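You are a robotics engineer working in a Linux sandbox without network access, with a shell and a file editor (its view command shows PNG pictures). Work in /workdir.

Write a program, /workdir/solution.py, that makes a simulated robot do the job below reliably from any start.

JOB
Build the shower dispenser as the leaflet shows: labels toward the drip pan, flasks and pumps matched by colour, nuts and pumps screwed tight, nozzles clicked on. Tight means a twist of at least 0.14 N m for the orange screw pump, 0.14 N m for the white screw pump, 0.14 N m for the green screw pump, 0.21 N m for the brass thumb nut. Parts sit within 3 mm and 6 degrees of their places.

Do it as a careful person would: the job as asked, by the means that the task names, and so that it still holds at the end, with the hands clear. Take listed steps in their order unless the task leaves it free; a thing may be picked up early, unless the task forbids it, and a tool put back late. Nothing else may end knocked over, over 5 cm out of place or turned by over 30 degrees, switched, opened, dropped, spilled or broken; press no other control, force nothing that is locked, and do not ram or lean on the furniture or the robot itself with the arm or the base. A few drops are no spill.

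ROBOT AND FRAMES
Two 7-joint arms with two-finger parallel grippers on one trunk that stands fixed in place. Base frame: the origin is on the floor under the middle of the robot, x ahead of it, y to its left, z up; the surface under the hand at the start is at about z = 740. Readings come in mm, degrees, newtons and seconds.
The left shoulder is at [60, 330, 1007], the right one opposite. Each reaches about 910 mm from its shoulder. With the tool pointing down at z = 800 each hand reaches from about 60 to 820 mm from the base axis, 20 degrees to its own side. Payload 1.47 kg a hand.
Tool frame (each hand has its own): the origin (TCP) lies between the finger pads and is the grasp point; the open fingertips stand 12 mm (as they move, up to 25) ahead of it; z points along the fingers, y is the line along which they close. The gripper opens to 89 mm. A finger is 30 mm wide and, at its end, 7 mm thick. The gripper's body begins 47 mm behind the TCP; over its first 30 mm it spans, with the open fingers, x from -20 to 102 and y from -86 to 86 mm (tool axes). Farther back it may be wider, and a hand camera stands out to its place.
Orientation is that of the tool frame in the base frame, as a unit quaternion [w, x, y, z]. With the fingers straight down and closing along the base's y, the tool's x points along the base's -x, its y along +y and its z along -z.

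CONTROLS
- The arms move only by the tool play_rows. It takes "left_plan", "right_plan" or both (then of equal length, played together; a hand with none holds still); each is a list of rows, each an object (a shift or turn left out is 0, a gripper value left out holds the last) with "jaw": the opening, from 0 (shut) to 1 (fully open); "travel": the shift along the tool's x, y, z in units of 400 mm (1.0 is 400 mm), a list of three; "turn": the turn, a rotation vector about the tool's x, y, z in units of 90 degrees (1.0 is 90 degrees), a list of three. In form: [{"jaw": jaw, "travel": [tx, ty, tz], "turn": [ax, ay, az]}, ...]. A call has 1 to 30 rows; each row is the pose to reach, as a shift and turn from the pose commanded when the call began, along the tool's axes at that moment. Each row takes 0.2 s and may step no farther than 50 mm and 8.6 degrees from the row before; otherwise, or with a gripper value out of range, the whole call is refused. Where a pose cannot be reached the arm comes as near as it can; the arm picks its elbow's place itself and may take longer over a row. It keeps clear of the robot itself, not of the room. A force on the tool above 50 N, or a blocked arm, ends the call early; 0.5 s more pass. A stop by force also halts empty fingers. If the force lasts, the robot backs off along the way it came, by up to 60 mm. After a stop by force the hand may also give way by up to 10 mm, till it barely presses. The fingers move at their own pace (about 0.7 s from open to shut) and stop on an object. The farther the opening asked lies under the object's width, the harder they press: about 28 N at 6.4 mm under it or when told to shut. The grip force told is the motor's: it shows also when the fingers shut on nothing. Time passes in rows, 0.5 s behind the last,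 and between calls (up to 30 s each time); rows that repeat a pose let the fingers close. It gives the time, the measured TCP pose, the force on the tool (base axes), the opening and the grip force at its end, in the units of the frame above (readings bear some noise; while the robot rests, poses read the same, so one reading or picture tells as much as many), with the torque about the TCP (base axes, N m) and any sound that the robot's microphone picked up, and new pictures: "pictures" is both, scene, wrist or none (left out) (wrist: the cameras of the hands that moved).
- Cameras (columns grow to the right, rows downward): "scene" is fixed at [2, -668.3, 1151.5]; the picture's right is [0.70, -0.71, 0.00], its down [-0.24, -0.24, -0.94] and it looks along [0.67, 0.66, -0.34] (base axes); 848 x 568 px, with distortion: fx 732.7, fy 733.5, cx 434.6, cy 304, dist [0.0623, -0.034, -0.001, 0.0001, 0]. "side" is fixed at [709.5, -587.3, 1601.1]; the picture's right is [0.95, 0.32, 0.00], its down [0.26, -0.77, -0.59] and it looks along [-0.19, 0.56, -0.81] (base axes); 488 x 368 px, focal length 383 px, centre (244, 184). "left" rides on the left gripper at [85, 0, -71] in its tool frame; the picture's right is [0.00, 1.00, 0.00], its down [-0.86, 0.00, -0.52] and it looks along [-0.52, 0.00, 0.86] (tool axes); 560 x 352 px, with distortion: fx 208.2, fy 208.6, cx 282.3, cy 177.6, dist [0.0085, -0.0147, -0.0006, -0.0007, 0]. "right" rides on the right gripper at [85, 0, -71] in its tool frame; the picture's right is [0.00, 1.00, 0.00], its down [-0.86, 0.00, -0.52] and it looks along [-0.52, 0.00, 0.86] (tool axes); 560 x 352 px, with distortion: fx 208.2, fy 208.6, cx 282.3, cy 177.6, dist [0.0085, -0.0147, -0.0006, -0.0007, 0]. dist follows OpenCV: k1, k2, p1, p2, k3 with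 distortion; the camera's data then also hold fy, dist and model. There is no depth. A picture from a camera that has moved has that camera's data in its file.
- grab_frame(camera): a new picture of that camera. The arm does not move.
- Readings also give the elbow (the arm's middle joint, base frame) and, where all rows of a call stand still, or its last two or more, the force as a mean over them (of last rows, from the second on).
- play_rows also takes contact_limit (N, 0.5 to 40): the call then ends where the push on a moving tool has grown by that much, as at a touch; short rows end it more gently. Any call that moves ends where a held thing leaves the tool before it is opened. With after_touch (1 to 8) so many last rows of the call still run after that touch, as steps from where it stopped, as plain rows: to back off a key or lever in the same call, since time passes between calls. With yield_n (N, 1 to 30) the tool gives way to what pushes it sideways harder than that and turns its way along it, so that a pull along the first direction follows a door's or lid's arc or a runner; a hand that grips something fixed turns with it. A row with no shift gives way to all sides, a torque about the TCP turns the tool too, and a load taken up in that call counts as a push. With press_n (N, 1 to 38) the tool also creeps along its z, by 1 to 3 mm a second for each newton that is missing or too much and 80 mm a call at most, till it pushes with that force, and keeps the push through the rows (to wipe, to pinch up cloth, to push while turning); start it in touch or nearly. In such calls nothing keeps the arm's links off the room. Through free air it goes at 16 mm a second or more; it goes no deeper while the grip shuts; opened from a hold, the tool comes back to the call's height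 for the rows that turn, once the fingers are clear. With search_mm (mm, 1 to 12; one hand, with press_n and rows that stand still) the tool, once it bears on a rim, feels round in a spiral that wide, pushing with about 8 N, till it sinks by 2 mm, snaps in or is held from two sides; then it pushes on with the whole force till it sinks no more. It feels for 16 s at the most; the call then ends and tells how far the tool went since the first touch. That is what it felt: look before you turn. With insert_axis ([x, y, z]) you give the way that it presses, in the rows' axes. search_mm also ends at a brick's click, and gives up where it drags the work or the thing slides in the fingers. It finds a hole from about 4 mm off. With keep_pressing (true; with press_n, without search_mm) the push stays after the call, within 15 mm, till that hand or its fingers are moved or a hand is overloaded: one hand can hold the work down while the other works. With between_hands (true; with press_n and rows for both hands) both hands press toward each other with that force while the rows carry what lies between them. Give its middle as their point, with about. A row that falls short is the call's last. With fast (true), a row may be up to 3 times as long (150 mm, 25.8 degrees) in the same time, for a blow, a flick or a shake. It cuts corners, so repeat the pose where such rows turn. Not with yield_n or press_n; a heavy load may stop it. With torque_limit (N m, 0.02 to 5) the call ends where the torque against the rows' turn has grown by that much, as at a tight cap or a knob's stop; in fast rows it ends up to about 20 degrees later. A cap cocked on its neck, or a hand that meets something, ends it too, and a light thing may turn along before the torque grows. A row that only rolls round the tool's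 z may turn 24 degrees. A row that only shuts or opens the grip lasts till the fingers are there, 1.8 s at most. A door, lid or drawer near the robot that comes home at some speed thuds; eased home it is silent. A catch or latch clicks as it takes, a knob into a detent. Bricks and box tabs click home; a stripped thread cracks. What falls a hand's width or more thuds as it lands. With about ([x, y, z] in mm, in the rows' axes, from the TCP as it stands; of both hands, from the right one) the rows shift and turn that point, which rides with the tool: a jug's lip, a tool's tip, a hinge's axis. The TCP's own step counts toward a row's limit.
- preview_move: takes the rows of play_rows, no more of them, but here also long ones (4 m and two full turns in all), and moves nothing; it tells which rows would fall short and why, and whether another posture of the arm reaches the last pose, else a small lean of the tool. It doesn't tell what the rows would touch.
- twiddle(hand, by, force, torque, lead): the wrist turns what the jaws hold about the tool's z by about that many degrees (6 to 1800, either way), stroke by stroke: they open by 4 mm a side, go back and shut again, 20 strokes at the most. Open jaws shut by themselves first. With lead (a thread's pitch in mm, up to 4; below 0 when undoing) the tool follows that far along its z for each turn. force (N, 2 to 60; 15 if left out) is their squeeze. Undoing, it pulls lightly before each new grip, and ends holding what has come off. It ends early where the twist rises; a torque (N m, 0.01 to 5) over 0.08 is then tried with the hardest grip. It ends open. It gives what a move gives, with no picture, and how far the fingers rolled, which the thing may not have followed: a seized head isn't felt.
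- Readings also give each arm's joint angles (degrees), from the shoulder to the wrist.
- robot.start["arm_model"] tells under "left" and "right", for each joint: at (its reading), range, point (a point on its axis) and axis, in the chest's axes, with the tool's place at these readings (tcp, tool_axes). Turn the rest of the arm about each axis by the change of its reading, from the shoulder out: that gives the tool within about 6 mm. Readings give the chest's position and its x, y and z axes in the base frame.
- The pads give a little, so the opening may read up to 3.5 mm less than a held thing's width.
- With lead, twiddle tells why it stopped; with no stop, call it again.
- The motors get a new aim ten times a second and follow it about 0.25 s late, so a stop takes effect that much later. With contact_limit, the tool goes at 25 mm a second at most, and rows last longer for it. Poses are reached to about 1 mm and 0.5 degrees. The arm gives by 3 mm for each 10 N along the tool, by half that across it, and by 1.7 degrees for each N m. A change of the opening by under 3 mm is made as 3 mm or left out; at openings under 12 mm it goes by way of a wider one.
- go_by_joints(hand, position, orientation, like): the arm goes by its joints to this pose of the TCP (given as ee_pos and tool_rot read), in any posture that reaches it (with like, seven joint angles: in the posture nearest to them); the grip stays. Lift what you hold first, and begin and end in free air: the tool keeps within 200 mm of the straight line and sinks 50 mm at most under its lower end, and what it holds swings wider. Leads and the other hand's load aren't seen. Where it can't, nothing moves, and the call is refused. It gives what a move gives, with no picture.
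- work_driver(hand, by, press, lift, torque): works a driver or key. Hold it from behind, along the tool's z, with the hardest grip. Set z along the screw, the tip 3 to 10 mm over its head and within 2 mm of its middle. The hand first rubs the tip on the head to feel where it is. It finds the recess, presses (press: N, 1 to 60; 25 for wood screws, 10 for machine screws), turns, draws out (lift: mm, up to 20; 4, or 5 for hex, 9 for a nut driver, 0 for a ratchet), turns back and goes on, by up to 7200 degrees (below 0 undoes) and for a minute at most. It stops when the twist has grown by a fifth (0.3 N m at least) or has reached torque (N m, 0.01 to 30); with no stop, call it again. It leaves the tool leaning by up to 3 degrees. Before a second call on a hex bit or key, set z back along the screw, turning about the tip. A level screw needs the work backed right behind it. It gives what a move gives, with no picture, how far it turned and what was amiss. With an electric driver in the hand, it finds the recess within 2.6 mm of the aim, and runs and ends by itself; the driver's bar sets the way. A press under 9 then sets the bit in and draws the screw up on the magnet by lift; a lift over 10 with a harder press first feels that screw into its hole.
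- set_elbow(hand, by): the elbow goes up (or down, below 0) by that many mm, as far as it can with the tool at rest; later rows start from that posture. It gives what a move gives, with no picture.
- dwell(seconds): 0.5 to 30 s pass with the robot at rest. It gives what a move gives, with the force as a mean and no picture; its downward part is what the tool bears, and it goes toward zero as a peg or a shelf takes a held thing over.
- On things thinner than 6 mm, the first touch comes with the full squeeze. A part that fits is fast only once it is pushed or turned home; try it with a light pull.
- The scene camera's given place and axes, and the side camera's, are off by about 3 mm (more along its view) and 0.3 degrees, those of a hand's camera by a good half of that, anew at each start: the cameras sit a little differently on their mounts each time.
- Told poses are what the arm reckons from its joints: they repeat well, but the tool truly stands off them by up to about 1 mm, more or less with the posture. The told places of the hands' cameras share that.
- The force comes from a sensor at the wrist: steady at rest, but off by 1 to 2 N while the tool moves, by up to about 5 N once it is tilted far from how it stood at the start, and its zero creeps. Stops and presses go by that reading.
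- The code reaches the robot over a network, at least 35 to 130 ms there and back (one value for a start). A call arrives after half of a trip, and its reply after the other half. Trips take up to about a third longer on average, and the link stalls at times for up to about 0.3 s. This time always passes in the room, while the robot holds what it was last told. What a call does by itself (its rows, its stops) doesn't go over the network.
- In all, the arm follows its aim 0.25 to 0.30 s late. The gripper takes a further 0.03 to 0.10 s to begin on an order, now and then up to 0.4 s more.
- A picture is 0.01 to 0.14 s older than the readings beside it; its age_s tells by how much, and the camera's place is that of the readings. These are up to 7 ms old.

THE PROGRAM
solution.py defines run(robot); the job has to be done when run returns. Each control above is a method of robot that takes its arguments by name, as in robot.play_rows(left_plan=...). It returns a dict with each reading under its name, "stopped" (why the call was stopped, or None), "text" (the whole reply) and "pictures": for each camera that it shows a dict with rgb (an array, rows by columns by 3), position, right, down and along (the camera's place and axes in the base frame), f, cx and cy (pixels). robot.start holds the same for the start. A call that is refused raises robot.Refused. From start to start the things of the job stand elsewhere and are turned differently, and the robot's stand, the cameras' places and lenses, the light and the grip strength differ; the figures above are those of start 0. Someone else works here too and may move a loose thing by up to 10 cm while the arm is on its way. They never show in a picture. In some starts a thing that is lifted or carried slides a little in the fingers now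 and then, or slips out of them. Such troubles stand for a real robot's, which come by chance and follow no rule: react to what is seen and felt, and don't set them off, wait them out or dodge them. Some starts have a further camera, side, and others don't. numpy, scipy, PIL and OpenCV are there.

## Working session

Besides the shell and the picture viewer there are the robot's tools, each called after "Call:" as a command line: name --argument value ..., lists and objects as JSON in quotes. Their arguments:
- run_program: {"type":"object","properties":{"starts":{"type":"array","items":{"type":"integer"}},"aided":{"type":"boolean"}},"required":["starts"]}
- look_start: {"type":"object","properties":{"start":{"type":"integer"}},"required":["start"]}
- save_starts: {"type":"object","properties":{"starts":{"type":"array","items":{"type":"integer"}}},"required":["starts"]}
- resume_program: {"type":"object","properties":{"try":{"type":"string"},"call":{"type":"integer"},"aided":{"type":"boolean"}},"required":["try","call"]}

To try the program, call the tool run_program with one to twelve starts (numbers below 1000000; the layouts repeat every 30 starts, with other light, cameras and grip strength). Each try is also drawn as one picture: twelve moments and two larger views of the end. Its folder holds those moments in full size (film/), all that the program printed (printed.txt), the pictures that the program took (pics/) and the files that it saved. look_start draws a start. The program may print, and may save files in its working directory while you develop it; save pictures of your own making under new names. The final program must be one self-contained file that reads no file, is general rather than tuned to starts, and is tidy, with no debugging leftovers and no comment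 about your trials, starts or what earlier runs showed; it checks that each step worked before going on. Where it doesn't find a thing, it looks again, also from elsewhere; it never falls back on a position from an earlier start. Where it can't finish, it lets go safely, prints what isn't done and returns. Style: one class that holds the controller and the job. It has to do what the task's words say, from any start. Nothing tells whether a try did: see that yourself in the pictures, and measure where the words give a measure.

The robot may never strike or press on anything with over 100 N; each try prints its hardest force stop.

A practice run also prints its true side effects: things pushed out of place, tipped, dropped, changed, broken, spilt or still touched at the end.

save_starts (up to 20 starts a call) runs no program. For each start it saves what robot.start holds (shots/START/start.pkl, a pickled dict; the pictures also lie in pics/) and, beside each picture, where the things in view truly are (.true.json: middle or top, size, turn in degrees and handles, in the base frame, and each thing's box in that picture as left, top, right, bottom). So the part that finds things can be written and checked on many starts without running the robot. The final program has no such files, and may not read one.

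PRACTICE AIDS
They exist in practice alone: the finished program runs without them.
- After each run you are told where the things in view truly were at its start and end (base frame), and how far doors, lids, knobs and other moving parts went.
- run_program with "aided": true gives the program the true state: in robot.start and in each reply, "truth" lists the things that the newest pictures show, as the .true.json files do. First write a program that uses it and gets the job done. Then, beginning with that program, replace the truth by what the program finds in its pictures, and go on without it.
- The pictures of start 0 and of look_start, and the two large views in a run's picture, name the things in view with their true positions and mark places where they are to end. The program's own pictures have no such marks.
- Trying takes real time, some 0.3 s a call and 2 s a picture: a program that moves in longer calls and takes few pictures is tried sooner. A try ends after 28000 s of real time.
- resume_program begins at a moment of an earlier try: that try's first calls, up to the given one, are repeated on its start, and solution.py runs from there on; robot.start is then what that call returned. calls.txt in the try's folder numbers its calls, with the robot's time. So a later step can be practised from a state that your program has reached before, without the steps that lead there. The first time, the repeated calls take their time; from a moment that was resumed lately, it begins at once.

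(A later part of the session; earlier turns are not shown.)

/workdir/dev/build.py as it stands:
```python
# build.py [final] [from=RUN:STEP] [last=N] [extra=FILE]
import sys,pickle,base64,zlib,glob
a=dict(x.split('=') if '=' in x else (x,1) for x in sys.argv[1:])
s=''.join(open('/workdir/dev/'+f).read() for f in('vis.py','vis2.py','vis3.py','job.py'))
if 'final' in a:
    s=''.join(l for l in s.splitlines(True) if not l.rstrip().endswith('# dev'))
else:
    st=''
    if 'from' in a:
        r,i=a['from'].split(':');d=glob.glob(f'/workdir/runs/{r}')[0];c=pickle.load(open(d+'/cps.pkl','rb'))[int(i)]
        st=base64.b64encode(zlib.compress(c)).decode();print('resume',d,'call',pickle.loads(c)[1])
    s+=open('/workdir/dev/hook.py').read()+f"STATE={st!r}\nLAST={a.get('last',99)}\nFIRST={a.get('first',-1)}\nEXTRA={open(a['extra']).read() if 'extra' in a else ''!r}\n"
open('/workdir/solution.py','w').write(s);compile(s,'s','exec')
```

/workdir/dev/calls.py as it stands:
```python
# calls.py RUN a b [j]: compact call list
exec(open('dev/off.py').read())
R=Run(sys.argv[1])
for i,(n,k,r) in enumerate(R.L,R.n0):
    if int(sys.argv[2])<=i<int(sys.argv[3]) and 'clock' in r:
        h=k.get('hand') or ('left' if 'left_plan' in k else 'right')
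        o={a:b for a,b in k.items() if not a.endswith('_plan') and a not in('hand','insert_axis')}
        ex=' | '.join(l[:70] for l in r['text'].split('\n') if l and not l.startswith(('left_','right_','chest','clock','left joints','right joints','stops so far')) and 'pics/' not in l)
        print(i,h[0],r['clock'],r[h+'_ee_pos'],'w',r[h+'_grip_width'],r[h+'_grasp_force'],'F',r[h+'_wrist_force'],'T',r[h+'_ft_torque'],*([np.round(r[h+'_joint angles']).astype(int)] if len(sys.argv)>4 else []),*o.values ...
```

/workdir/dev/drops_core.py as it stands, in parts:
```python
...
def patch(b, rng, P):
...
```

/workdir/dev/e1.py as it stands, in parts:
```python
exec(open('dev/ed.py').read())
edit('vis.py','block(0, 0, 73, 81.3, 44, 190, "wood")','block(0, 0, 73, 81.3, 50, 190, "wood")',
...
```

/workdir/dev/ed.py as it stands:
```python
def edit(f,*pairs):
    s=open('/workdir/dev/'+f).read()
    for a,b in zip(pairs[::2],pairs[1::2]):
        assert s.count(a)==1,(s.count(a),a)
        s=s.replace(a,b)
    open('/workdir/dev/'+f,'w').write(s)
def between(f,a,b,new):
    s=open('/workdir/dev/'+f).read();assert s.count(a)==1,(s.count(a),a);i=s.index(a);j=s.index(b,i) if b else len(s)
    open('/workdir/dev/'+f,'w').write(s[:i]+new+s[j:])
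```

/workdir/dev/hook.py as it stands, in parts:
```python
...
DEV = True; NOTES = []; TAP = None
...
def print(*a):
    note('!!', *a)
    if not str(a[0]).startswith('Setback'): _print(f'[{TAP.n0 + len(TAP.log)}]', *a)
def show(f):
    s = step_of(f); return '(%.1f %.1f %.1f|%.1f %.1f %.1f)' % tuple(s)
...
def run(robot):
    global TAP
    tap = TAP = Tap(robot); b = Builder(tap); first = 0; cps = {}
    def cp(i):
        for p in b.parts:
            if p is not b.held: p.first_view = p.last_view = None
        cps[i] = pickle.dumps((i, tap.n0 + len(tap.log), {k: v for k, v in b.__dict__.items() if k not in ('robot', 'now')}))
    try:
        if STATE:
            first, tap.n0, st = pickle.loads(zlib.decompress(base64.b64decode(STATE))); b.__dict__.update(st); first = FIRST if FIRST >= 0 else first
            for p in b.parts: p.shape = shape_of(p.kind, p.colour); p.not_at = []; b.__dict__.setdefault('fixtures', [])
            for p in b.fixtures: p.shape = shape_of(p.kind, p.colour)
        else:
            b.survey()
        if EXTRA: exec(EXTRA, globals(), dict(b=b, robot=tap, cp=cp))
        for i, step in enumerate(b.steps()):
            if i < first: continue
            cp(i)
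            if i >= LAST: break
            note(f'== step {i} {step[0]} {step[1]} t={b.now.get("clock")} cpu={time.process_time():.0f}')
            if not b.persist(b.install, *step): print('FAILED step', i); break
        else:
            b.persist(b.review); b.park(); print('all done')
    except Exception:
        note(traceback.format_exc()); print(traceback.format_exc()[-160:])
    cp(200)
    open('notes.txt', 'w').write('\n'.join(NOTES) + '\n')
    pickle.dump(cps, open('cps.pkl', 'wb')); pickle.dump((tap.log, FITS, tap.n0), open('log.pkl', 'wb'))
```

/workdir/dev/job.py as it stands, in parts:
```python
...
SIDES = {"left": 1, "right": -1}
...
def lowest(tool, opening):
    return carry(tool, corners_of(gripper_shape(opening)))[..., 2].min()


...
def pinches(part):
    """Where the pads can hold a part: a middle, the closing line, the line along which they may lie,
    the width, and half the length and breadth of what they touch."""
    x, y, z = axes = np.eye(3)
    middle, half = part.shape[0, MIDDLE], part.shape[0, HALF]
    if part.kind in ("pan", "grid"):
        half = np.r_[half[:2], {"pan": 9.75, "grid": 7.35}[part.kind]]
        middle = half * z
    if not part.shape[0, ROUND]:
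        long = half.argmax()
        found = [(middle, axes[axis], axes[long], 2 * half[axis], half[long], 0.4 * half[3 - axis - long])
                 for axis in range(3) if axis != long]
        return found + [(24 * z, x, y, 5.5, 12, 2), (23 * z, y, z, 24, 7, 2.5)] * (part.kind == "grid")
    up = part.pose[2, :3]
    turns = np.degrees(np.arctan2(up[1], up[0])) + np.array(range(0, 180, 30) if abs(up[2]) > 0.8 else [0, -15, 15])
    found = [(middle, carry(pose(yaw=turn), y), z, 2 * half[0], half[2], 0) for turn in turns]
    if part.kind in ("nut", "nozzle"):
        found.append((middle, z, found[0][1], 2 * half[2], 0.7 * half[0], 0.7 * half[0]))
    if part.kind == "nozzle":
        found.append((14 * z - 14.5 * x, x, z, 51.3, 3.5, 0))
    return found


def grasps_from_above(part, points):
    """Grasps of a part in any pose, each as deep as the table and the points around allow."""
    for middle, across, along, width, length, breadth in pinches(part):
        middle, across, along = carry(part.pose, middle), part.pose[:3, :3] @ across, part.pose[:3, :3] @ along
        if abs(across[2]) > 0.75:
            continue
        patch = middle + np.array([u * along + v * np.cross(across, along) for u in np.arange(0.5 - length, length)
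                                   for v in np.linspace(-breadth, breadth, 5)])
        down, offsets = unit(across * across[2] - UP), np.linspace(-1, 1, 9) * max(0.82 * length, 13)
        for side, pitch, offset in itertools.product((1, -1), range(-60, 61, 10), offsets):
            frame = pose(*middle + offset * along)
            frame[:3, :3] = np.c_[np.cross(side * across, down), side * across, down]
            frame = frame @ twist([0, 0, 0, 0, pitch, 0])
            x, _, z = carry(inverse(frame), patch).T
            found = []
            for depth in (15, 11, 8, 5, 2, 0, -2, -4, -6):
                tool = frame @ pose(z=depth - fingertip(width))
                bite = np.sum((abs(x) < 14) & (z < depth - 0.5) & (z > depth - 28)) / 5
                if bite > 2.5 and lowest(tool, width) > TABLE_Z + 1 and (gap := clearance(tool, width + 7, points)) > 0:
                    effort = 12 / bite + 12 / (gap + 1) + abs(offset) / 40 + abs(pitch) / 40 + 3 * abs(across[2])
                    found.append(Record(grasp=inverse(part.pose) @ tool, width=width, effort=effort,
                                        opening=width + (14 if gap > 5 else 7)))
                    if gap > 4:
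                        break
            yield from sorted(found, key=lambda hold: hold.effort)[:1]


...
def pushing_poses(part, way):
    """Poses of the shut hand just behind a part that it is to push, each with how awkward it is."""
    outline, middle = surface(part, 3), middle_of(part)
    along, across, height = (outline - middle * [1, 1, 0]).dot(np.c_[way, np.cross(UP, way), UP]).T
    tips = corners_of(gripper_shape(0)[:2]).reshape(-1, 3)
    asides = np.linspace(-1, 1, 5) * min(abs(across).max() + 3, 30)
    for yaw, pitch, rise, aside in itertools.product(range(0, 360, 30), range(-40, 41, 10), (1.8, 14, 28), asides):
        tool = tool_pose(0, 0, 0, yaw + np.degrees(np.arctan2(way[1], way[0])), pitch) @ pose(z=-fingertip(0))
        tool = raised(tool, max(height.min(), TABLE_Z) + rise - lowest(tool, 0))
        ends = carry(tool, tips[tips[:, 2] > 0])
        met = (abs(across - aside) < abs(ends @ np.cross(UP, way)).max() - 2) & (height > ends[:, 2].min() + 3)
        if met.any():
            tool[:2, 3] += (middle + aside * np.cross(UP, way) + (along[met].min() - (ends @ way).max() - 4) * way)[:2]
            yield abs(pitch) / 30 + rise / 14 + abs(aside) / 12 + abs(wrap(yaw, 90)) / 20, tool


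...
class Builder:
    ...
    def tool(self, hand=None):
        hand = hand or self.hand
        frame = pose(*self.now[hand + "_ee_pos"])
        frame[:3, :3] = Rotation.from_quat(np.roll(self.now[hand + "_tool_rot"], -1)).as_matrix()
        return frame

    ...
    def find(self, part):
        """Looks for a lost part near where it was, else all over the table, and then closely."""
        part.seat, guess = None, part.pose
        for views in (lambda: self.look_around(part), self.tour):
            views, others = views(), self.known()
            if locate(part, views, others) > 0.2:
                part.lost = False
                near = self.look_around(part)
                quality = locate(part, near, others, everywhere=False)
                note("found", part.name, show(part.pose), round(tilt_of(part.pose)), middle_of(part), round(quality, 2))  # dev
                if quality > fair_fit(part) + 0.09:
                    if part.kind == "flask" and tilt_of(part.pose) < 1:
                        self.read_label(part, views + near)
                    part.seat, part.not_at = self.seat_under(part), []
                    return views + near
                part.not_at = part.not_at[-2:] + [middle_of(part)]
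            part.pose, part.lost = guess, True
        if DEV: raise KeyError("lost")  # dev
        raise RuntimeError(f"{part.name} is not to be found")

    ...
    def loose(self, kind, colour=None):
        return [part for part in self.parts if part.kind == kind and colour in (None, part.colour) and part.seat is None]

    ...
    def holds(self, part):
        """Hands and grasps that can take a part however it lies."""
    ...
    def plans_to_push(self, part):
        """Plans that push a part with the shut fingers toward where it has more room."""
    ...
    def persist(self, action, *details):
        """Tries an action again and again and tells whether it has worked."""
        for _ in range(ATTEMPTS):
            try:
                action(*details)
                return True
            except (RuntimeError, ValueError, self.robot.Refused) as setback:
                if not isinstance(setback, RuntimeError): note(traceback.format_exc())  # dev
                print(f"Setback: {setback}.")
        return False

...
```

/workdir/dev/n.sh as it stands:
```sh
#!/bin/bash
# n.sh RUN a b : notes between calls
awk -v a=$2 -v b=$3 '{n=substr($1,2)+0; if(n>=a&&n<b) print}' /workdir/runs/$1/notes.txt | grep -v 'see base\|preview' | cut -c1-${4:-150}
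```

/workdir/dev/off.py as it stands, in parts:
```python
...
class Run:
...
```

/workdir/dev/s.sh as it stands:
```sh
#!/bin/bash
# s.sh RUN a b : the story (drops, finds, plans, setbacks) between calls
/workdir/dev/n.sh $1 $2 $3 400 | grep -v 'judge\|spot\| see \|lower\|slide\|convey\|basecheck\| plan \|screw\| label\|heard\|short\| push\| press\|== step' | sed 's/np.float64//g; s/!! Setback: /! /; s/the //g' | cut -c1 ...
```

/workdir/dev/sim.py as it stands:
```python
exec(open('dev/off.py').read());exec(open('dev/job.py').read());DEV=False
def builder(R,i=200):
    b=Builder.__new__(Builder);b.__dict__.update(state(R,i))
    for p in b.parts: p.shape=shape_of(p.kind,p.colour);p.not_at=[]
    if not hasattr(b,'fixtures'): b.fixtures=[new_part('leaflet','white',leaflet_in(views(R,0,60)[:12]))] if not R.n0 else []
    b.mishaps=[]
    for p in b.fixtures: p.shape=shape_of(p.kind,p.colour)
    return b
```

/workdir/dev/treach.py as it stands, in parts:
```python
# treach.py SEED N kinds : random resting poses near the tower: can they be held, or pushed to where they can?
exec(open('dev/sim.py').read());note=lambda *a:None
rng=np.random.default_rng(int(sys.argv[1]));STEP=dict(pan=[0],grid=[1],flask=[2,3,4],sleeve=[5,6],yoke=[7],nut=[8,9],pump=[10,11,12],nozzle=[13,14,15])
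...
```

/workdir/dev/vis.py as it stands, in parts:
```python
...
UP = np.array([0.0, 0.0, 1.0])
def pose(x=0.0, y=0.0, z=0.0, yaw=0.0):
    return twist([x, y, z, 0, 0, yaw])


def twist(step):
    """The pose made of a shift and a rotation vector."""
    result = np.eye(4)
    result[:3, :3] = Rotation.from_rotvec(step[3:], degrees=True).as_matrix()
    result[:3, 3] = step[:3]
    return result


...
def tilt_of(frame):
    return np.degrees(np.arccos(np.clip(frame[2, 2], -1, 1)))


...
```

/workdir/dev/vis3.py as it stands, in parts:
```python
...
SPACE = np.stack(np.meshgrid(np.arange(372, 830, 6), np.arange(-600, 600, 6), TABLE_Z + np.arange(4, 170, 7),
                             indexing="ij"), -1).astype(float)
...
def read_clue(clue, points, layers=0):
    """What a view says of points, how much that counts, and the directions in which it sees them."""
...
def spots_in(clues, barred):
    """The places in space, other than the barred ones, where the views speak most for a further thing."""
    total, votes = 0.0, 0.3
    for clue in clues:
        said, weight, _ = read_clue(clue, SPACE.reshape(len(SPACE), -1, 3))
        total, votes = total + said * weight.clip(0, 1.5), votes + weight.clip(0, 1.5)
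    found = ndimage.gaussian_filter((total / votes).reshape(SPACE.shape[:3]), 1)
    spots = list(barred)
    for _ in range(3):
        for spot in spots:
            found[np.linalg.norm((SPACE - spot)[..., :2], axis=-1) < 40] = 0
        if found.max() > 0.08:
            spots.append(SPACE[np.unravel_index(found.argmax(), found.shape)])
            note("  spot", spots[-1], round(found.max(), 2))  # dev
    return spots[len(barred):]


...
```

View /workdir/v/a.png

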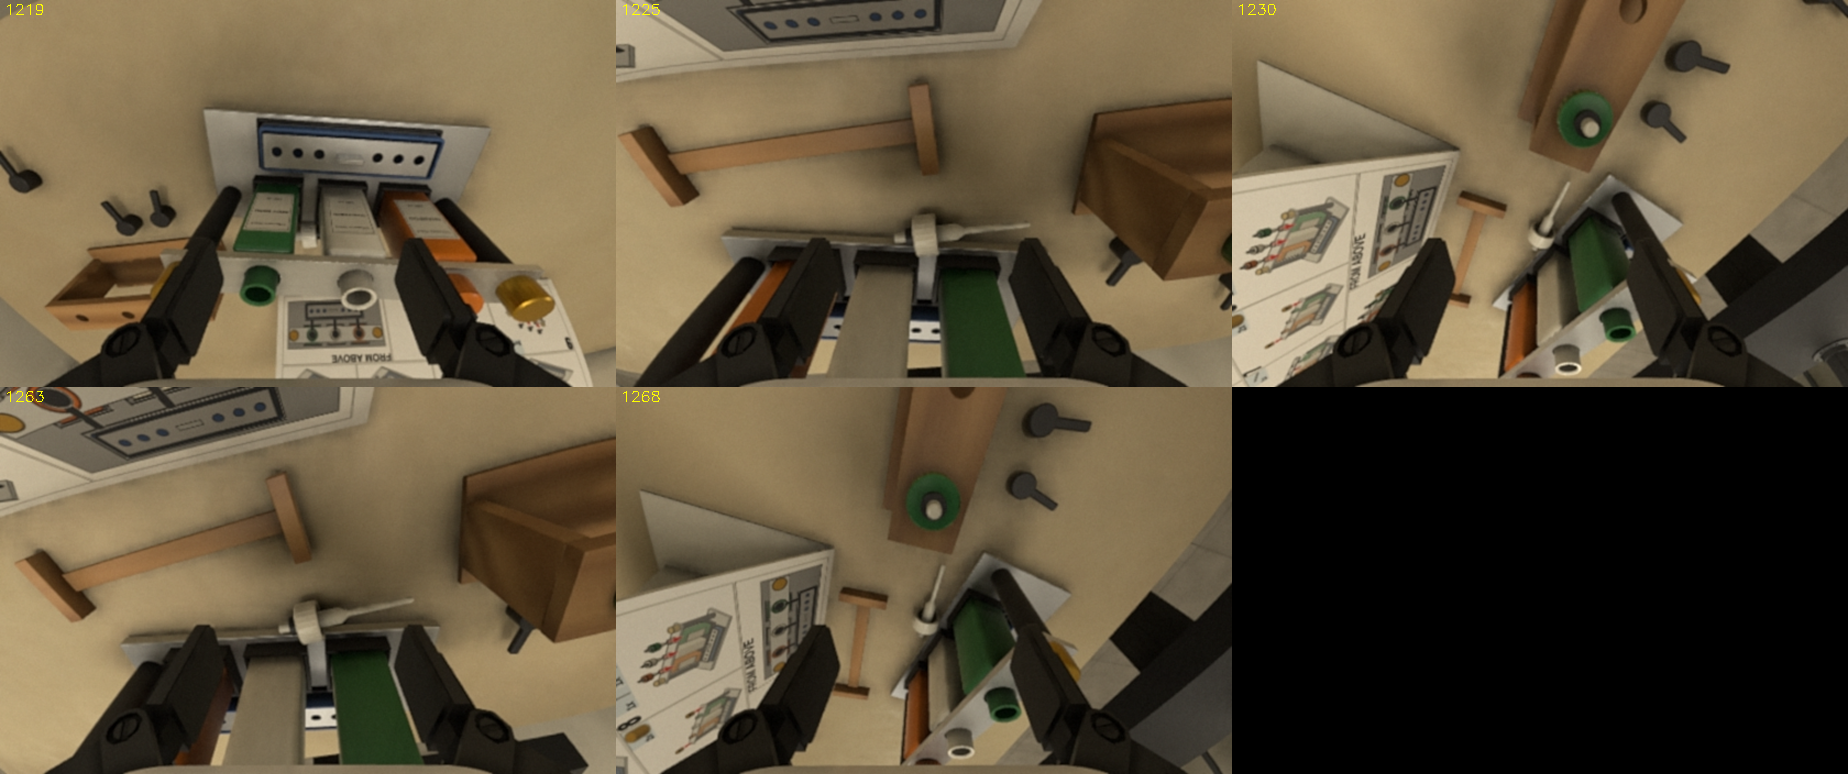

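```bash
cd /workdir && cat > dev/q2.py <<'EOF'
exec(open('dev/ed.py').read())
edit('job.py',
'''    if part.kind in ("nut", "nozzle"):
''','''    if part.kind != "sleeve":
''',
'''(15, 11, 8, 5, 2, 0, -2, -4, -6):''','''(15, 11, 8, 5, 2, 0, -2, -4, -6, -8.5):''',
'''        met = (abs(across - aside) < abs(ends @ np.cross(UP, way)).max() - 2) & (height > ends[:, 2].min() + 3)
        if met.any():
''','''        met = (abs(across - aside) < abs(ends @ np.cross(UP, way)).max() - 2) & (height > ends[:, 2].min() + 2)
        if met.any() and np.ptp(height[met]) > min(0.3 * np.ptp(height) - 2, 10):
''',
'''range(-40, 41, 10), (1.8, 14, 28), asides)''','''range(-40, 41, 10), (1.8, 9, 15, 28), asides)''')
EOF
python3 dev/q2.py; cat > dev/q.py <<'EOF'
exec(open('dev/sim.py').read());note=lambda *a:None
R=Run('029_start49')
def P(s): return twist([float(x) for x in s.replace('|',' ').split()])
for i,col,s in((10,'orange','615.3 -173.4 757.1|-10.2 99.2 74.6'),(10,'orange','621.7 -178.4 757.2|-94.6 -48.6 -94.6'),(11,'white','635.6 -93.2 757.2|-69.2 -69.3 -69.3'),(11,'white','626.7 -121.8 756.9|12.0 119.7 122.7'),(11,'white','625.0 -125.1 757.5|-99.0 -49.2 -93.2')):
    b=builder(R,i);p=b.loose('pump',col)[0];p.pose=P(s);t=time.time()
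    H=sorted(b.holds(p),key=lambda h:h.effort);print(col,len(H),round(time.time()-t))
    for q in H[:2]: print('  ',round(q.effort,1),q.hand,q.width,show(p.pose@q.grasp),'hand',round(180-tilt_of(p.pose@q.grasp)))
    Q=b.plans_to_push(p)
    for q in Q[:3]: print('  push',round(q.effort,1),q.hand,(q.goal-p.pose)[:2,3],show(p.pose@q.grasp),round(lowest(p.pose@q.grasp,0)-740))
EOF
OMP_NUM_THREADS=1 timeout 550 python3 dev/q.py
```

```text
orange 9 10
   9.6 right 18.0 (630.6 -173.1 790.0|-168.2 53.7 14.8) hand 10
   9.9 right 18.0 (633.3 -175.0 790.0|-168.2 53.7 14.8) hand 10
  push -9.4 right [27.59 18.1 ] (555.5 -226.6 778.1|-152.7 -45.6 -55.6) 10
  push -8.9 right [55.18 36.21] (550.9 -239.0 784.1|-129.6 -79.8 -47.2) 16
  push -8.0 right [27.59 18.1 ] (555.8 -226.5 784.1|-152.7 -45.6 -55.6) 16
orange 5 10
   9.4 right 18.0 (634.3 -176.4 790.2|-167.9 54.0 14.7) hand 10
   10.1 right 18.0 (631.7 -174.5 790.2|-167.9 54.0 14.7) hand 10
  push -8.4 right [27.59 18.1 ] (561.9 -231.7 778.3|-152.7 -45.6 -55.6) 10
  push -7.9 right [27.59 18.1 ] (562.1 -231.6 784.3|-152.7 -45.6 -55.6) 16
  push -7.8 right [18.39 12.07] (563.5 -230.6 778.6|-159.2 -47.6 -42.6) 10
white 11 12
   11.1 right 18.0 (644.7 -84.2 790.2|-179.3 -0.1 15.7) hand 10
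   11.3 right 18.0 (641.4 -84.2 790.2|-179.3 -0.1 15.7) hand 10
  push -3.2 right [14.66 16.41] (625.7 -113.5 784.6|-54.0 -141.4 -14.5) 16
  push -2.3 right [14.66 16.41] (625.7 -113.5 784.6|-153.5 58.6 41.1) 16
  push -1.2 right [  4.33 -76.88] (658.1 -61.8 784.0|-77.0 -142.4 -13.6) 16
white 3 11
   10.1 right 18.0 (640.4 -116.2 790.1|-176.1 17.4 15.2) hand 10
   10.6 right 18.0 (643.6 -116.9 790.1|-176.1 17.4 15.2) hand 10
  push -1.7 right [ 17.2  -52.24] (657.3 -91.2 769.1|175.5 28.2 -15.4) 3
  push -1.2 right [ 17.2  -52.24] (657.5 -91.6 776.3|175.5 28.2 -15.4) 10
  push 1.6 right [  1.86 -32.95] (645.5 -78.1 784.3|-72.5 -134.1 -19.4) 16
white 16 10
   10.3 right 18.0 (638.9 -121.8 789.9|169.6 -57.6 -16.6) hand 11
   10.4 right 18.0 (641.5 -123.8 789.9|169.6 -57.6 -16.6) hand 11
  push -5.2 right [-13.47 -64.61] (656.5 -87.3 781.8|-177.4 18.3 15.5) 15
  push -3.8 right [ -6.73 -32.31] (666.6 -112.0 768.6|-177.4 18.3 15.5) 2
  push -3.4 right [ -8.98 -43.07] (645.1 -82.9 783.3|-159.4 60.8 28.1) 15
```

```bash
cd /workdir && OMP_NUM_THREADS=1 timeout 500 python3 dev/treach.py 5 16 pump
```

```text
pump 46 12 [-108. -199.] x 490 tilt 80 [614] 3s
pump 44 12 [ 63. 163.] x 597 tilt 80 [155] 5s
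pump 45 10 [  96. -116.] x 636 tilt 80 [38] 6s
pump 44 10 [-97. 152.] x 444 tilt 80 [807] 3s
pump 45 11 [133.  25.] x 666 tilt 80 [134] 6s
pump 46 10 [ 42. 170.] x 622 tilt 80 [118] 6s
pump 47 11 [-104. -126.] x 501 tilt 80 [716] 4s
pump 46 11 [-93. 156.] x 501 tilt 80 [739] 4s
pump 46 11 [-103.   18.] x 483 tilt 80 [777] 6s
pump 47 11 [-89. -40.] x 521 tilt 80 [511] 10s
pump 44 12 [131.  81.] x 666 tilt 80 [200] 6s
pump 44 10 [-102.  -59.] x 437 tilt 80 [693] 7s
pump 45 12 [-34. 170.] x 491 tilt 80 [546] 5s
pump 47 11 [-101. -151.] x 501 tilt 80 [771] 4s
pump 46 10 [-101.   39.] x 493 tilt 80 [679] 7s
pump 44 10 [122. 132.] x 660 tilt 80 [323] 5s
```

```bash
cd /workdir && python3 - <<'EOF'
d=open('dev/drops_core.py').read()
open('dev/x_nut.py','w').write(d+'''robot.n0=1199; b.hand='right'; b.aim={h:b.tool(h) for h in SIDES}; b.sighted_by=None
n=b.loose('pump','white')[0]; n.pose=pose(602,-82,966); n.lost=True
globals()['ATTEMPTS']=8
patch(b, rng, dict(nut=0, pump=0, nozzle=1))
''')
EOF
python3 dev/build.py from=029_start49:11 extra=dev/x_nut.py; python3 dev/calls.py 029_start49 1196 1202 | cut -c1-150; head -3 runs/029_start49/calls.txt;  sed -n 1197,1203p runs/029_start49/calls.txt | cut -c1-150
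```

```text
resume /workdir/runs/029_start49 call 1181
1196 r 3004.0 [623.7, -174.8, 959.9] w 31.7 27.8 F [0.1, 0.1, -0.7] T [-0.03, 0.0, -0.01] 
1197 r 3005.6 [601.2, -81.9, 993.4] w 51.1 0.0 F [0.5, -0.2, -0.4] T [0.03, 0.04, -0.01] heard: thud
1199 r 3007.4 [449.6, -112.9, 950.9] w 88.9 0.1 F [0.4, 0.3, -0.6] T [-0.06, 0.05, 0.0] 
1200 r 3008.4 [450.1, -112.4, 951.3] w 88.9 0.1 F [0.4, 0.3, -0.3] T [-0.05, 0.03, -0.01] wrist 
1 1.9 s play_rows
2 3.4 s play_rows
3 4.4 s play_rows
1197 3004.0 s play_rows
1198 3005.6 s play_rows
1199 3005.7 s preview_move
1200 3007.4 s play_rows
1201 3008.4 s play_rows
1202 3008.5 s preview_move
1203 3011.8 s play_rows
```

Call:
resume_program --try "029_start49" --call 1199

```text
start 49: the program ran to its end; ended at 2808 s after 8 calls; force stops 0; side effects: none; picture: runs/030_start49/film.png
truly, at the start (base frame, mm): dispenser base middle [564.0, -39.0, 809.0], turned -102.0 degrees; square shampoo flask middle [714.0, 414.0, 803.0], turned -110.0 degrees; square conditioner flask middle [668.0, 187.0, 803.0], turned -98.0 degrees; square body wash flask middle [635.0, 356.0, 803.0], turned -116.0 degrees; yoke plate middle [715.0, 0.0, 759.0], turned -90.0 degrees; post sleeve middle [577.0, 184.0, 793.0], turned -104.0 degrees; post sleeve middle [683.0, 249.0, 793.0], turned -98.0 degrees; blue drip pan middle [492.0, 320.0, 750.0], turned -97.0 degrees; drip grid middle [411.0, -13.0, 755.0], turned -94.0 degrees; orange screw pump middle [670.0, -300.0, 803.0], turned -90.0 degrees; black nozzle middle [575.0, -255.0, 749.0], turned -105.0 degrees; white screw pump middle [670.0, -360.0, 803.0], turned -90.0 degrees; black nozzle middle [498.0, -224.0, 749.0], turned -87.0 degrees; green screw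 pump middle [670.0, -240.0, 803.0], turned -90.0 degrees; black nozzle middle [581.0, -309.0, 749.0], turned -81.0 degrees; brass thumb nut middle [424.0, -258.0, 750.0], turned -64.0 degrees
truly, at the end (base frame, mm): dispenser base middle [564.0, -39.0, 809.0], turned -102.0 degrees; square shampoo flask middle [606.0, 22.0, 816.0], turned -101.0 degrees; square conditioner flask middle [593.0, -44.0, 816.0], turned -101.0 degrees; square body wash flask middle [579.0, -111.0, 816.0], turned -103.0 degrees; yoke plate middle [593.0, -44.0, 861.0], turned -102.0 degrees; post sleeve middle [568.0, -164.0, 805.0], turned -71.0 degrees; post sleeve middle [618.0, 75.0, 805.0], turned -64.0 degrees; blue drip pan middle [532.0, -31.0, 762.0], turned -102.0 degrees; drip grid middle [533.0, -33.0, 771.0], turned -102.0 degrees; orange screw pump middle [670.0, -300.0, 803.0], turned -90.0 degrees; black nozzle middle [606.0, -240.0, 749.0], turned -173.0 degrees; white screw pump middle [670.0, -360.0, 803.0], turned -90.0 degrees; black nozzle middle [506.0, -396.0, 749.0], turned -88.0 degrees; green screw pump middle [586.0, -258.0, 759.0], turned -63.0 degrees; black nozzle middle [581.0, -309.0, 749.0], turned -81.0 degrees; brass thumb nut middle [550.0, 155.0, 754.0], turned -123.0 degrees
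[1207] tal / votes).reshape(SPACE.shape[:3]), 1)
                                    ^^^^^^^^^^^^^^^^^^^^^^^
AttributeError: 'float' object has no attribute 'reshape'
```

```bash
cd /workdir && cat > dev/q2.py <<'EOF'
exec(open('dev/ed.py').read())
edit('vis3.py',
'''    total, votes = 0.0, 0.3
    for clue in clues:
        said, weight, _ = read_clue(clue, SPACE.reshape(len(SPACE), -1, 3))
''','''    places = SPACE.reshape(len(SPACE), -1, 3)
    total, votes = np.zeros(places.shape[:2]), 0.3
    for clue in clues:
        said, weight, _ = read_clue(clue, places)
''')
edit('job.py',
'''            except (RuntimeError, ValueError, self.robot.Refused) as setback:
''','''            except Exception as setback:
''',
'''        if DEV: raise KeyError("lost")  # dev
''','''        if DEV and len(part.not_at) > 1: raise SystemExit("lost")  # dev
''')
edit('hook.py','    except Exception:\n','    except (Exception, SystemExit):\n')
d=open('dev/drops_core.py').read()
open('dev/drops.py','w').write(d+'''globals()['ATTEMPTS']=10
patch(b, rng, dict(flask=.2, sleeve=.5, pan=.5, grid=.5, yoke=.5, nut=.5, pump=.7, nozzle=.4))
''')
EOF
python3 dev/q2.py; python3 dev/build.py extra=dev/drops.py
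```

```text
(no output)
```

Call:
run_program --starts '[50,51,52,54]'

```text
start 50: the program ran to its end; ended at 2293 s after 1695 calls; force stops 0; side effects: none; picture: runs/031_start50/film.png
truly, at the start (base frame, mm): dispenser base middle [544.0, -9.0, 809.0], turned -91.0 degrees; square shampoo flask middle [728.0, 341.0, 803.0], turned -90.0 degrees; square conditioner flask middle [663.0, 232.0, 803.0], turned -88.0 degrees; square body wash flask middle [781.0, 224.0, 803.0], turned -102.0 degrees; yoke plate middle [715.0, 0.0, 759.0], turned -90.0 degrees; post sleeve middle [558.0, 214.0, 793.0], turned -81.0 degrees; post sleeve middle [607.0, 171.0, 793.0], turned -65.0 degrees; blue drip pan middle [483.0, 248.0, 750.0], turned -89.0 degrees; drip grid middle [425.0, 68.0, 755.0], turned -90.0 degrees; orange screw pump middle [670.0, -300.0, 803.0], turned -90.0 degrees; black nozzle middle [556.0, -223.0, 749.0], turned -101.0 degrees; white screw pump middle [670.0, -360.0, 803.0], turned -90.0 degrees; black nozzle middle [483.0, -277.0, 749.0], turned -99.0 degrees; green screw pump middle [670.0, -240.0, 803.0], turned -90.0 degrees; black nozzle middle [558.0, -286.0, 749.0], turned -106.0 degrees; brass thumb nut middle [487.0, -204.0, 750.0], turned -117.0 degrees
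truly, at the end (base frame, mm): dispenser base middle [544.0, -9.0, 809.0], turned -91.0 degrees; square shampoo flask middle [574.0, 58.0, 815.0], turned -91.0 degrees; square conditioner flask middle [574.0, -9.0, 815.0], turned -91.0 degrees; square body wash flask middle [572.0, -78.0, 816.0], turned -91.0 degrees; yoke plate middle [715.0, 0.0, 759.0], turned -90.0 degrees; post sleeve middle [465.0, 275.0, 793.0], turned -178.0 degrees; post sleeve middle [575.0, 113.0, 805.0], turned -158.0 degrees; blue drip pan middle [512.0, -9.0, 762.0], turned -91.0 degrees; drip grid middle [511.0, -9.0, 771.0], turned -91.0 degrees; orange screw pump middle [670.0, -300.0, 803.0], turned -90.0 degrees; black nozzle middle [556.0, -223.0, 749.0], turned -101.0 degrees; white screw pump middle [670.0, -360.0, 803.0], turned -90.0 degrees; black nozzle middle [483.0, -277.0, 749.0], turned -99.0 degrees; green screw pump middle [670.0, -240.0, 803.0], turned -90.0 degrees; black nozzle middle [558.0, -286.0, 749.0], turned -106.0 degrees; brass thumb nut middle [487.0, -204.0, 750.0], turned -117.0 degrees
[1695] FAILED step 6

start 51: the program ran to its end; ended at 4956 s after 2024 calls; force stops 1, the hardest at 50 N; side effects: none; picture: runs/031_start51/film.png
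truly, at the start (base frame, mm): dispenser base middle [559.0, -37.0, 809.0], turned -79.0 degrees; square shampoo flask middle [589.0, 404.0, 803.0], turned -109.0 degrees; square conditioner flask middle [667.0, 234.0, 803.0], turned -81.0 degrees; square body wash flask middle [744.0, 234.0, 803.0], turned -59.0 degrees; yoke plate middle [715.0, 0.0, 759.0], turned -90.0 degrees; post sleeve middle [642.0, 158.0, 793.0], turned -107.0 degrees; post sleeve middle [536.0, 300.0, 793.0], turned -104.0 degrees; blue drip pan middle [422.0, 259.0, 750.0], turned -81.0 degrees; drip grid middle [431.0, 67.0, 755.0], turned -96.0 degrees; orange screw pump middle [670.0, -300.0, 803.0], turned -90.0 degrees; black nozzle middle [488.0, -250.0, 749.0], turned -77.0 degrees; white screw pump middle [670.0, -360.0, 803.0], turned -90.0 degrees; black nozzle middle [558.0, -322.0, 749.0], turned -99.0 degrees; green screw pump middle [670.0, -240.0, 803.0], turned -90.0 degrees; black nozzle middle [509.0, -418.0, 749.0], turned -114.0 degrees; brass thumb nut middle [413.0, -134.0, 750.0], turned -75.0 degrees
truly, at the end (base frame, mm): dispenser base middle [559.0, -37.0, 809.0], turned -79.0 degrees; square shampoo flask middle [575.0, 35.0, 815.0], turned -79.0 degrees; square conditioner flask middle [588.0, -31.0, 815.0], turned -79.0 degrees; square body wash flask middle [601.0, -98.0, 815.0], turned -79.0 degrees; yoke plate middle [588.0, -31.0, 861.0], turned -79.0 degrees; post sleeve middle [564.0, 88.0, 805.0], turned 149.0 degrees; post sleeve middle [612.0, -151.0, 805.0], turned 72.0 degrees; blue drip pan middle [527.0, -43.0, 762.0], turned 101.0 degrees; drip grid middle [527.0, -44.0, 771.0], turned -79.0 degrees; orange screw pump middle [575.0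, 35.0, 848.0], turned -56.0 degrees; black nozzle middle [561.0, 32.0, 900.0], turned -79.0 degrees; white screw pump middle [588.0, -31.0, 848.0], turned 37.0 degrees; black nozzle middle [587.0, -101.0, 900.0], turned -80.0 degrees; green screw pump middle [601.0, -98.0, 848.0], turned -79.0 degrees; black nozzle middle [574.0, -34.0, 900.0], turned -78.0 degrees; brass thumb nut middle [564.0, 88.0, 874.0], turned 24.0 degrees
[2024] all done

start 52: the program ran to its end; ended at 2883 s after 1135 calls; force stops 0; side effects: none; picture: runs/031_start52/film.png
truly, at the start (base frame, mm): dispenser base middle [559.0, 27.0, 809.0], turned -93.0 degrees; square shampoo flask middle [712.0, 388.0, 803.0], turned -54.0 degrees; square conditioner flask middle [679.0, 227.0, 803.0], turned -67.0 degrees; square body wash flask middle [630.0, 337.0, 803.0], turned -93.0 degrees; yoke plate middle [715.0, 0.0, 759.0], turned -90.0 degrees; post sleeve middle [495.0, 216.0, 793.0], turned -112.0 degrees; post sleeve middle [558.0, 253.0, 793.0], turned -72.0 degrees; blue drip pan middle [420.0, 235.0, 750.0], turned -94.0 degrees; drip grid middle [435.0, 2.0, 755.0], turned -81.0 degrees; orange screw pump middle [670.0, -300.0, 803.0], turned -90.0 degrees; black nozzle middle [546.0, -229.0, 749.0], turned -110.0 degrees; white screw pump middle [670.0, -360.0, 803.0], turned -90.0 degrees; black nozzle middle [579.0, -324.0, 749.0], turned -102.0 degrees; green screw pump middle [670.0, -240.0, 803.0], turned -90.0 degrees; black nozzle middle [450.0, -397.0, 749.0], turned -102.0 degrees; brass thumb nut middle [461.0, -206.0, 750.0], turned -110.0 degrees
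truly, at the end (base frame, mm): dispenser base middle [559.0, 27.0, 809.0], turned -93.0 degrees; square shampoo flask middle [592.0, 93.0, 815.0], turned -93.0 degrees; square conditioner flask middle [589.0, 26.0, 815.0], turned -93.0 degrees; square body wash flask middle [585.0, -42.0, 815.0], turned -93.0 degrees; yoke plate middle [588.0, 26.0, 861.0], turned -93.0 degrees; post sleeve middle [596.0, 147.0, 805.0], turned -55.0 degrees; post sleeve middle [581.0, -97.0, 805.0], turned -41.0 degrees; blue drip pan middle [526.0, 28.0, 762.0], turned -93.0 degrees; drip grid middle [526.0, 29.0, 771.0], turned -93.0 degrees; orange screw pump middle [592.0, 93.0, 848.0], turned -59.0 degrees; black nozzle middle [578.0, 94.0, 900.0], turned -93.0 degrees; white screw pump middle [589.0, 26.0, 848.0], turned -68.0 degrees; black nozzle middle [570.0, -41.0, 900.0], turned -92.0 degrees; green screw pump middle [585.0, -42.0, 848.0], turned -78.0 degrees; black nozzle middle [574.0, 27.0, 900.0], turned -94.0 degrees; brass thumb nut middle [595.0, 147.0, 874.0], turned -94.0 degrees
[1135] all done

start 54: the program ran to its end; ended at 2762 s after 1115 calls; force stops 0; side effects: none; picture: runs/031_start54/film.png
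truly, at the start (base frame, mm): dispenser base middle [565.0, -48.0, 809.0], turned -97.0 degrees; square shampoo flask middle [646.0, 437.0, 803.0], turned -76.0 degrees; square conditioner flask middle [540.0, 153.0, 803.0], turned -64.0 degrees; square body wash flask middle [710.0, 242.0, 803.0], turned -77.0 degrees; yoke plate middle [715.0, 0.0, 759.0], turned -90.0 degrees; post sleeve middle [445.0, 147.0, 793.0], turned -58.0 degrees; post sleeve middle [604.0, 337.0, 793.0], turned -120.0 degrees; blue drip pan middle [496.0, 322.0, 750.0], turned -81.0 degrees; drip grid middle [428.0, -53.0, 755.0], turned -103.0 degrees; orange screw pump middle [670.0, -300.0, 803.0], turned -90.0 degrees; black nozzle middle [580.0, -243.0, 749.0], turned -103.0 degrees; white screw pump middle [670.0, -360.0, 803.0], turned -90.0 degrees; black nozzle middle [580.0, -316.0, 749.0], turned -113.0 degrees; green screw pump middle [670.0, -240.0, 803.0], turned -90.0 degrees; black nozzle middle [431.0, -336.0, 749.0], turned -62.0 degrees; brass thumb nut middle [466.0, -237.0, 750.0], turned -99.0 degrees
truly, at the end (base frame, mm): dispenser base middle [564.0, -48.0, 809.0], turned -97.0 degrees; square shampoo flask middle [602.0, 16.0, 815.0], turned -97.0 degrees; square conditioner flask middle [593.0, -51.0, 815.0], turned -97.0 degrees; square body wash flask middle [585.0, -119.0, 815.0], turned -97.0 degrees; yoke plate middle [593.0, -51.0, 861.0], turned -97.0 degrees; post sleeve middle [579.0, -173.0, 805.0], turned -151.0 degrees; post sleeve middle [607.0, 70.0, 805.0], turned -82.0 degrees; blue drip pan middle [532.0, -44.0, 762.0], turned -97.0 degrees; drip grid middle [532.0, -44.0, 771.0], turned -97.0 degrees; orange screw pump middle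 [602.0, 16.0, 848.0], turned -51.0 degrees; black nozzle middle [571.0, -117.0, 900.0], turned -97.0 degrees; white screw pump middle [593.0, -51.0, 848.0], turned 105.0 degrees; black nozzle middle [588.0, 18.0, 900.0], turned -97.0 degrees; green screw pump middle [585.0, -119.0, 848.0], turned -75.0 degrees; black nozzle middle [579.0, -50.0, 900.0], turned -97.0 degrees; brass thumb nut middle [578.0, -172.0, 874.0], turned -115.0 degrees
[1115] all done
```

```bash
cd /workdir; sh dev/s.sh 031_start50 0 1700 150 | grep -v ' grip ' | head -60
```

```text
[69] DROP grid (467.5 30.2 791.2|-0.1 -0.1 -0.2)
[69] ! test drop of grid.
[102] found grid (426.1 66.8 740.0|-0.0 -0.0 -179.5) 0 [426.05  66.84 753.7 ] 0.79
[185] aside (480.0 350.0 740.0|0.0 0.0 0.0)
[239] DROP sleeve (575.6 113.0 898.2|-0.1 -0.3 74.4)
[239] ! test drop of sleeve.
[272] found sleeve (626.4 251.1 751.7|86.8 -28.6 31.4) 90 [628.04 198.15 751.78] 0.85
[272] holds 303
[273] lay (480.1 325.0 846.0|117.7 -136.1 -0.0) 180 tilts 60 30
[326] found sleeve (480.4 325.7 740.0|0.0 0.0 82.2) 0 [480.38 325.67 793.  ] 0.93
[368] DROP sleeve (568.2 -53.8 899.4|0.1 -0.3 34.3)
[368] ! test drop of sleeve.
[400] found sleeve (451.8 197.1 752.4|78.4 32.4 36.7) 83 [488.91 159.84 758.82] 0.85
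[400] holds 403
[401] lay (465.0 275.0 846.0|-155.8 90.1 -0.0) 180 tilts 60 37
[452] found sleeve (466.0 276.2 740.0|0.0 0.0 -67.1) 0 [465.95 276.18 793.  ] 0.89
[473] aside (465.0 250.0 740.0|0.0 0.0 0.0)
[526] holds 1353
[527] lay (465.0 275.0 740.0|0.0 0.0 -60.0) 0 tilts 0 0
[577] found sleeve (465.0 275.0 740.0|0.0 0.0 -60.0) 0 [464.98 275.01 793.  ] 0.86
[577] ! sleeve had to be moved first.
[619] aside (465.0 250.0 740.0|0.0 0.0 0.0)
[673] holds 1304
[674] lay (465.0 275.0 740.0|0.0 0.0 -90.0) 0 tilts 0 0
[723] found sleeve (464.9 275.0 740.0|-0.0 -0.0 -147.7) 0 [464.94 274.97 793.  ] 0.87
[723] ! sleeve had to be moved first.
[765] aside (465.0 250.0 740.0|0.0 0.0 0.0)
[819] holds 1353
[820] lay (465.0 275.0 740.0|0.0 -0.0 -120.0) 0 tilts 10 10
[869] found sleeve (465.1 274.6 740.0|-0.0 -0.0 -120.0) 0 [465.1  274.58 793.  ] 0.86
[869] ! sleeve had to be moved first.
[911] aside (465.0 250.0 740.0|0.0 0.0 0.0)
[966] holds 1353
[967] lay (465.0 275.0 740.0|0.0 0.0 -90.0) 0 tilts 10 10
[1012] found sleeve (464.4 275.1 740.0|-0.0 -0.0 -149.3) 0 [464.42 275.07 793.  ] 0.87
[1012] ! sleeve had to be moved first.
[1033] aside (465.0 250.0 740.0|0.0 0.0 0.0)
[1086] holds 1304
[1087] lay (465.0 275.0 740.0|0.0 -0.0 150.0) 0 tilts 10 10
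[1135] found sleeve (465.6 275.2 740.0|0.0 0.0 -74.0) 0 [465.62 275.23 793.  ] 0.87
[1135] ! sleeve had to be moved first.
[1157] aside (465.0 250.0 740.0|0.0 0.0 0.0)
[1210] holds 1304
[1211] lay (465.0 275.0 740.0|-0.0 -0.0 120.0) 0 tilts 10 10
[1261] found sleeve (464.9 274.5 740.0|0.0 0.0 120.0) 0 [464.91 274.52 793.  ] 0.96
[1261] ! sleeve had to be moved first.
[1283] aside (465.0 250.0 740.0|0.0 0.0 0.0)
[1336] holds 1353
[1337] lay (465.0 275.0 740.0|0.0 0.0 120.0) 0 tilts 0 0
[1385] found sleeve (464.6 275.3 740.0|0.0 0.0 124.6) 0 [464.6  275.32 793.  ] 0.88
[1385] ! sleeve had to be moved first.
[1427] aside (465.0 250.0 740.0|0.0 0.0 0.0)
[1481] holds 1304
[1482] lay (465.0 275.0 740.0|-0.0 0.0 60.0) 0 tilts 10 10
[1530] found sleeve (464.6 274.8 740.0|0.0 0.0 -83.3) 0 [464.61 274.84 793.  ] 0.86
[1530] ! sleeve had to be moved first.
[1572] aside (465.0 250.0 740.0|0.0 0.0 0.0)
[1647] holds 1304
[1649] lay (465.0 275.0 740.0|-0.0 0.0 -90.0) 0 tilts 10 10
[1695] found sleeve (464.6 275.2 740.0|-0.0 -0.0 -159.5) 0 [464.63 275.19 793.  ] 0.88
```

```bash
cd /workdir && for s in 51 52 54; do echo == $s; sh dev/s.sh 031_start$s 0 2100 120 | grep -v ' grip \|test drop\|had to be' | sed 's/\.[0-9]\+//g' | head -90; done
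```

```text
== 51
[67] DROP pan (489 62 843|0 0 10)
[100] found pan (493 117 771|-11 89 1) 90 [495 117 771] 0
[100] holds 141
[104] lay (480 -449 758|41 26 -119) 40 tilts 10 51
[157] found pan (481 -444 740|0 0 50) 0 [ 481 -444  741 ] 0
[157] holds 130
[158] lay (495 200 740|0 0 90) 0 tilts 0 0
[210] found pan (493 200 740|0 0 -89) 0 [493  199 741 ] 0
[249] DROP grid (479 12 791|-0 0 2)
[282] found grid (443 53 740|0 0 -3) 0 [443  53 753 ] 0
[328] DROP orange flask (574 53 897|0 -0 9)
[361] found orange flask (552 160 761|-88 -54 -89) 90 [577 206 761] 0
[454] ! left hand did not get where it should.
[517] found white flask (684 249 740|0 0 -77) 0 [684 249 792] 0
[517] holds 116
[518] lay (510 449 740|-0 0 90) 0 tilts 30 60
[571] found orange flask (510 450 740|0 0 -89) 0 [510 450 792] 0
[571] holds 135
[572] lay (465 199 740|-0 -0 -61) 0 tilts 30 60
[624] found sleeve (465 199 740|0 0 176) 0 [465 199 793.  ] 0
[625] aside (615 450 740|0 0 15)
[703] aside (480 425 740|0 0 15)
[766] ! green flask does not sit in its place.
[806] found green flask (602 -98 752|0 0 -78) 0 [602 -98 804] 0
[810] aside (570 200 740|0 0 15)
[865] DROP sleeve (543 241 769|0 0 15)
[898] found sleeve (535 300 751|58 78 -69) 90 [542 247  751] 0
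[898] holds 370
[899] lay (465 350 846|170 58 -0) 180 tilts 60 30
[955] found sleeve (466 350 740|0 0 -46) 0 [466 350 793.  ] 0
[1059] DROP nut (472 -45 783|-0 0 10)
[1093] found nut (450 -78 753|-62 59 -8) 86 [457 -71 753] 0
[1093] holds 715
[1094] lay (469 250 746|-29 -14 125) 26 tilts 20 40
[1147] found nut (462 249 740|0 0 82) 0 [462 249 750.  ] 0
[1215] DROP nut (541 -229 809|-0 0 5)
[1248] found nut (479 -236 740|0 0 66) 0 [ 479 -236  750.  ] 0
[1335] found nozzle (457 -181 740|0 0 43) 0 [ 457 -181  749.  ] 0
[1397] DROP orange pump (671 -300 890|-0 0 0)
[1430] found orange pump (670 -300 821|0 0 158) 0 [ 670 -300  830] 0
[1490] DROP white pump (613 -128 974|0 -0 29)
[1522] found white pump (610 -186 756|107 24 -99) 91 [ 603 -191  756] 0
[1522] holds 53
[1631] DROP nozzle (515 -73 831|-0 -0 26)
[1665] found nozzle (483 -89 750|11 69 -116) 57 [485 -96 755] 0
[1665] holds 283
[1669] lay (465 200 740|0 -0 -90) 0 tilts 41 22
[1718] found nozzle (458 206 760|-124 116 -15) 166 [460 206 751] 0
[1718] ! nozzle does not stand yet.
[1718] holds 1115
[1722] lay (472 254 757|-59 -115 67) 116 tilts 10 40
[1771] found nozzle (476 256 740|0 0 100) 0 [476 256 749.  ] 0
[1826] DROP nozzle (529 -387 770|-0 -0 -20)
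[1863] found nozzle (521 -424 740|0 0 -30) 0 [ 521 -424  749.  ] 0
[1915] DROP nozzle (584 -243 827|-0 -0 -2)
[1978] found nozzle (582 -284 740|0 0 11) 0 [ 582  -284  749.  ] 0
[2024] !! all done
== 52
[46] DROP pan (427 217 834|0 0 -4)
[79] found pan (418 235 740|0 0 175) 0 [418 235 741 ] 0
[119] DROP grid (526 29 808|-0 0 -3)
[152] found grid (471 12 740|0 0 -2) 0 [471  12 753 ] 0
[270] DROP sleeve (589 164 898|0 -0 34)
[302] found sleeve (574 208 740|0 0 -56) 0 [574  208 793.  ] 0
[370] DROP yoke (651 13 884|0 -0 -1)
[405] found yoke (703 3 756|0 0 -0) 0 [703   3 759 ] 0
[514] DROP nut (574 -112 896|0 0 10)
[550] found nut (552 -157 740|0 0 66) 0 [ 552 -157  750.  ] 0
[551] aside (465 275 740|0 0 0)
[638] DROP orange pump (607 14 968|0 -0 33)
[663] found orange pump (744 -35 754|-43 84 -41) 92 [753 -35 754] 0
[663] holds 130
[664] lay (549 300 756|-104 -37 104) 90 tilts 25 22
[669] ! left hand did not get where it should.
[669] holds 128
[676] lay (502 354 756|-86 -78 113) 90 tilts 40 42
[679] ! left hand did not get where it should.
[679] holds 128
[687] lay (465 341 756|-86 28 28) 90 tilts 30 32
[736] found orange pump (463 342 757|-86 28 27) 90 [463 351 756] 0
[736] holds 635
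[801] DROP white pump (662 -322 912|-0 0 4)
[835] found white pump (669 -360 822|-0 -0 -155) 0 [ 669 -360  831] 0
[1018] ! nozzle has shifted in fingers.
[1062] found nozzle (593 -327 740|0 0 -12) 0 [ 593 -327  749.  ] 0
[1107] REVIEW pan
[1135] !! all done
== 54
[64] found white flask (539 153 740|-0 -0 -156) 0 [539  153 792] 0
[82] DROP pan (525 13 886|0 0 -4)
[115] found pan (485 73 740|0 0 176) 0 [485  73 741 ] 0
[115] holds 17
[116] lay (465 350 740|0 -0 180) 0 tilts 30 30
[171] found pan (465 349 740|0 0 179) 0 [465 349 741 ] 0
[212] DROP grid (460 -49 769|0 0 -10)
[245] found grid (427 -53 740|0 0 -10) 0 [427 -53 753 ] 0
[452] DROP nut (543 -18 874|0 0 14)
[485] found nut (447 -55 753|-104 -8 -107) 85 [456 -51 753] 0
[485] holds 775
[489] lay (468 197 745|-9 -23 -13) 25 tilts 20 40
[538] found nut (469 198 740|0 0 163) 0 [469 197 750.  ] 0
[695] DROP white pump (666 -341 913|-0 -0 1)
[728] found white pump (675 -357 832|-33 10 -129) 28 [ 679 -357  840] 0
[728] holds 366
[775] ! white pump is not where it was.
[804] found white pump (777 -78 758|-125 7 121) 92 [768 -77 757] 0
[804] holds 139
[865] DROP green pump (670 -239 912|0 0 0)
[898] found green pump (668 -240 821|0 0 26) 0 [ 668 -240  830] 0
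[990] DROP nozzle (478 -264 784|0 -0 20)
[1023] found nozzle (457 -307 740|0 0 24) 0 [ 457 -307  749.  ] 0
[1115] !! all done
```

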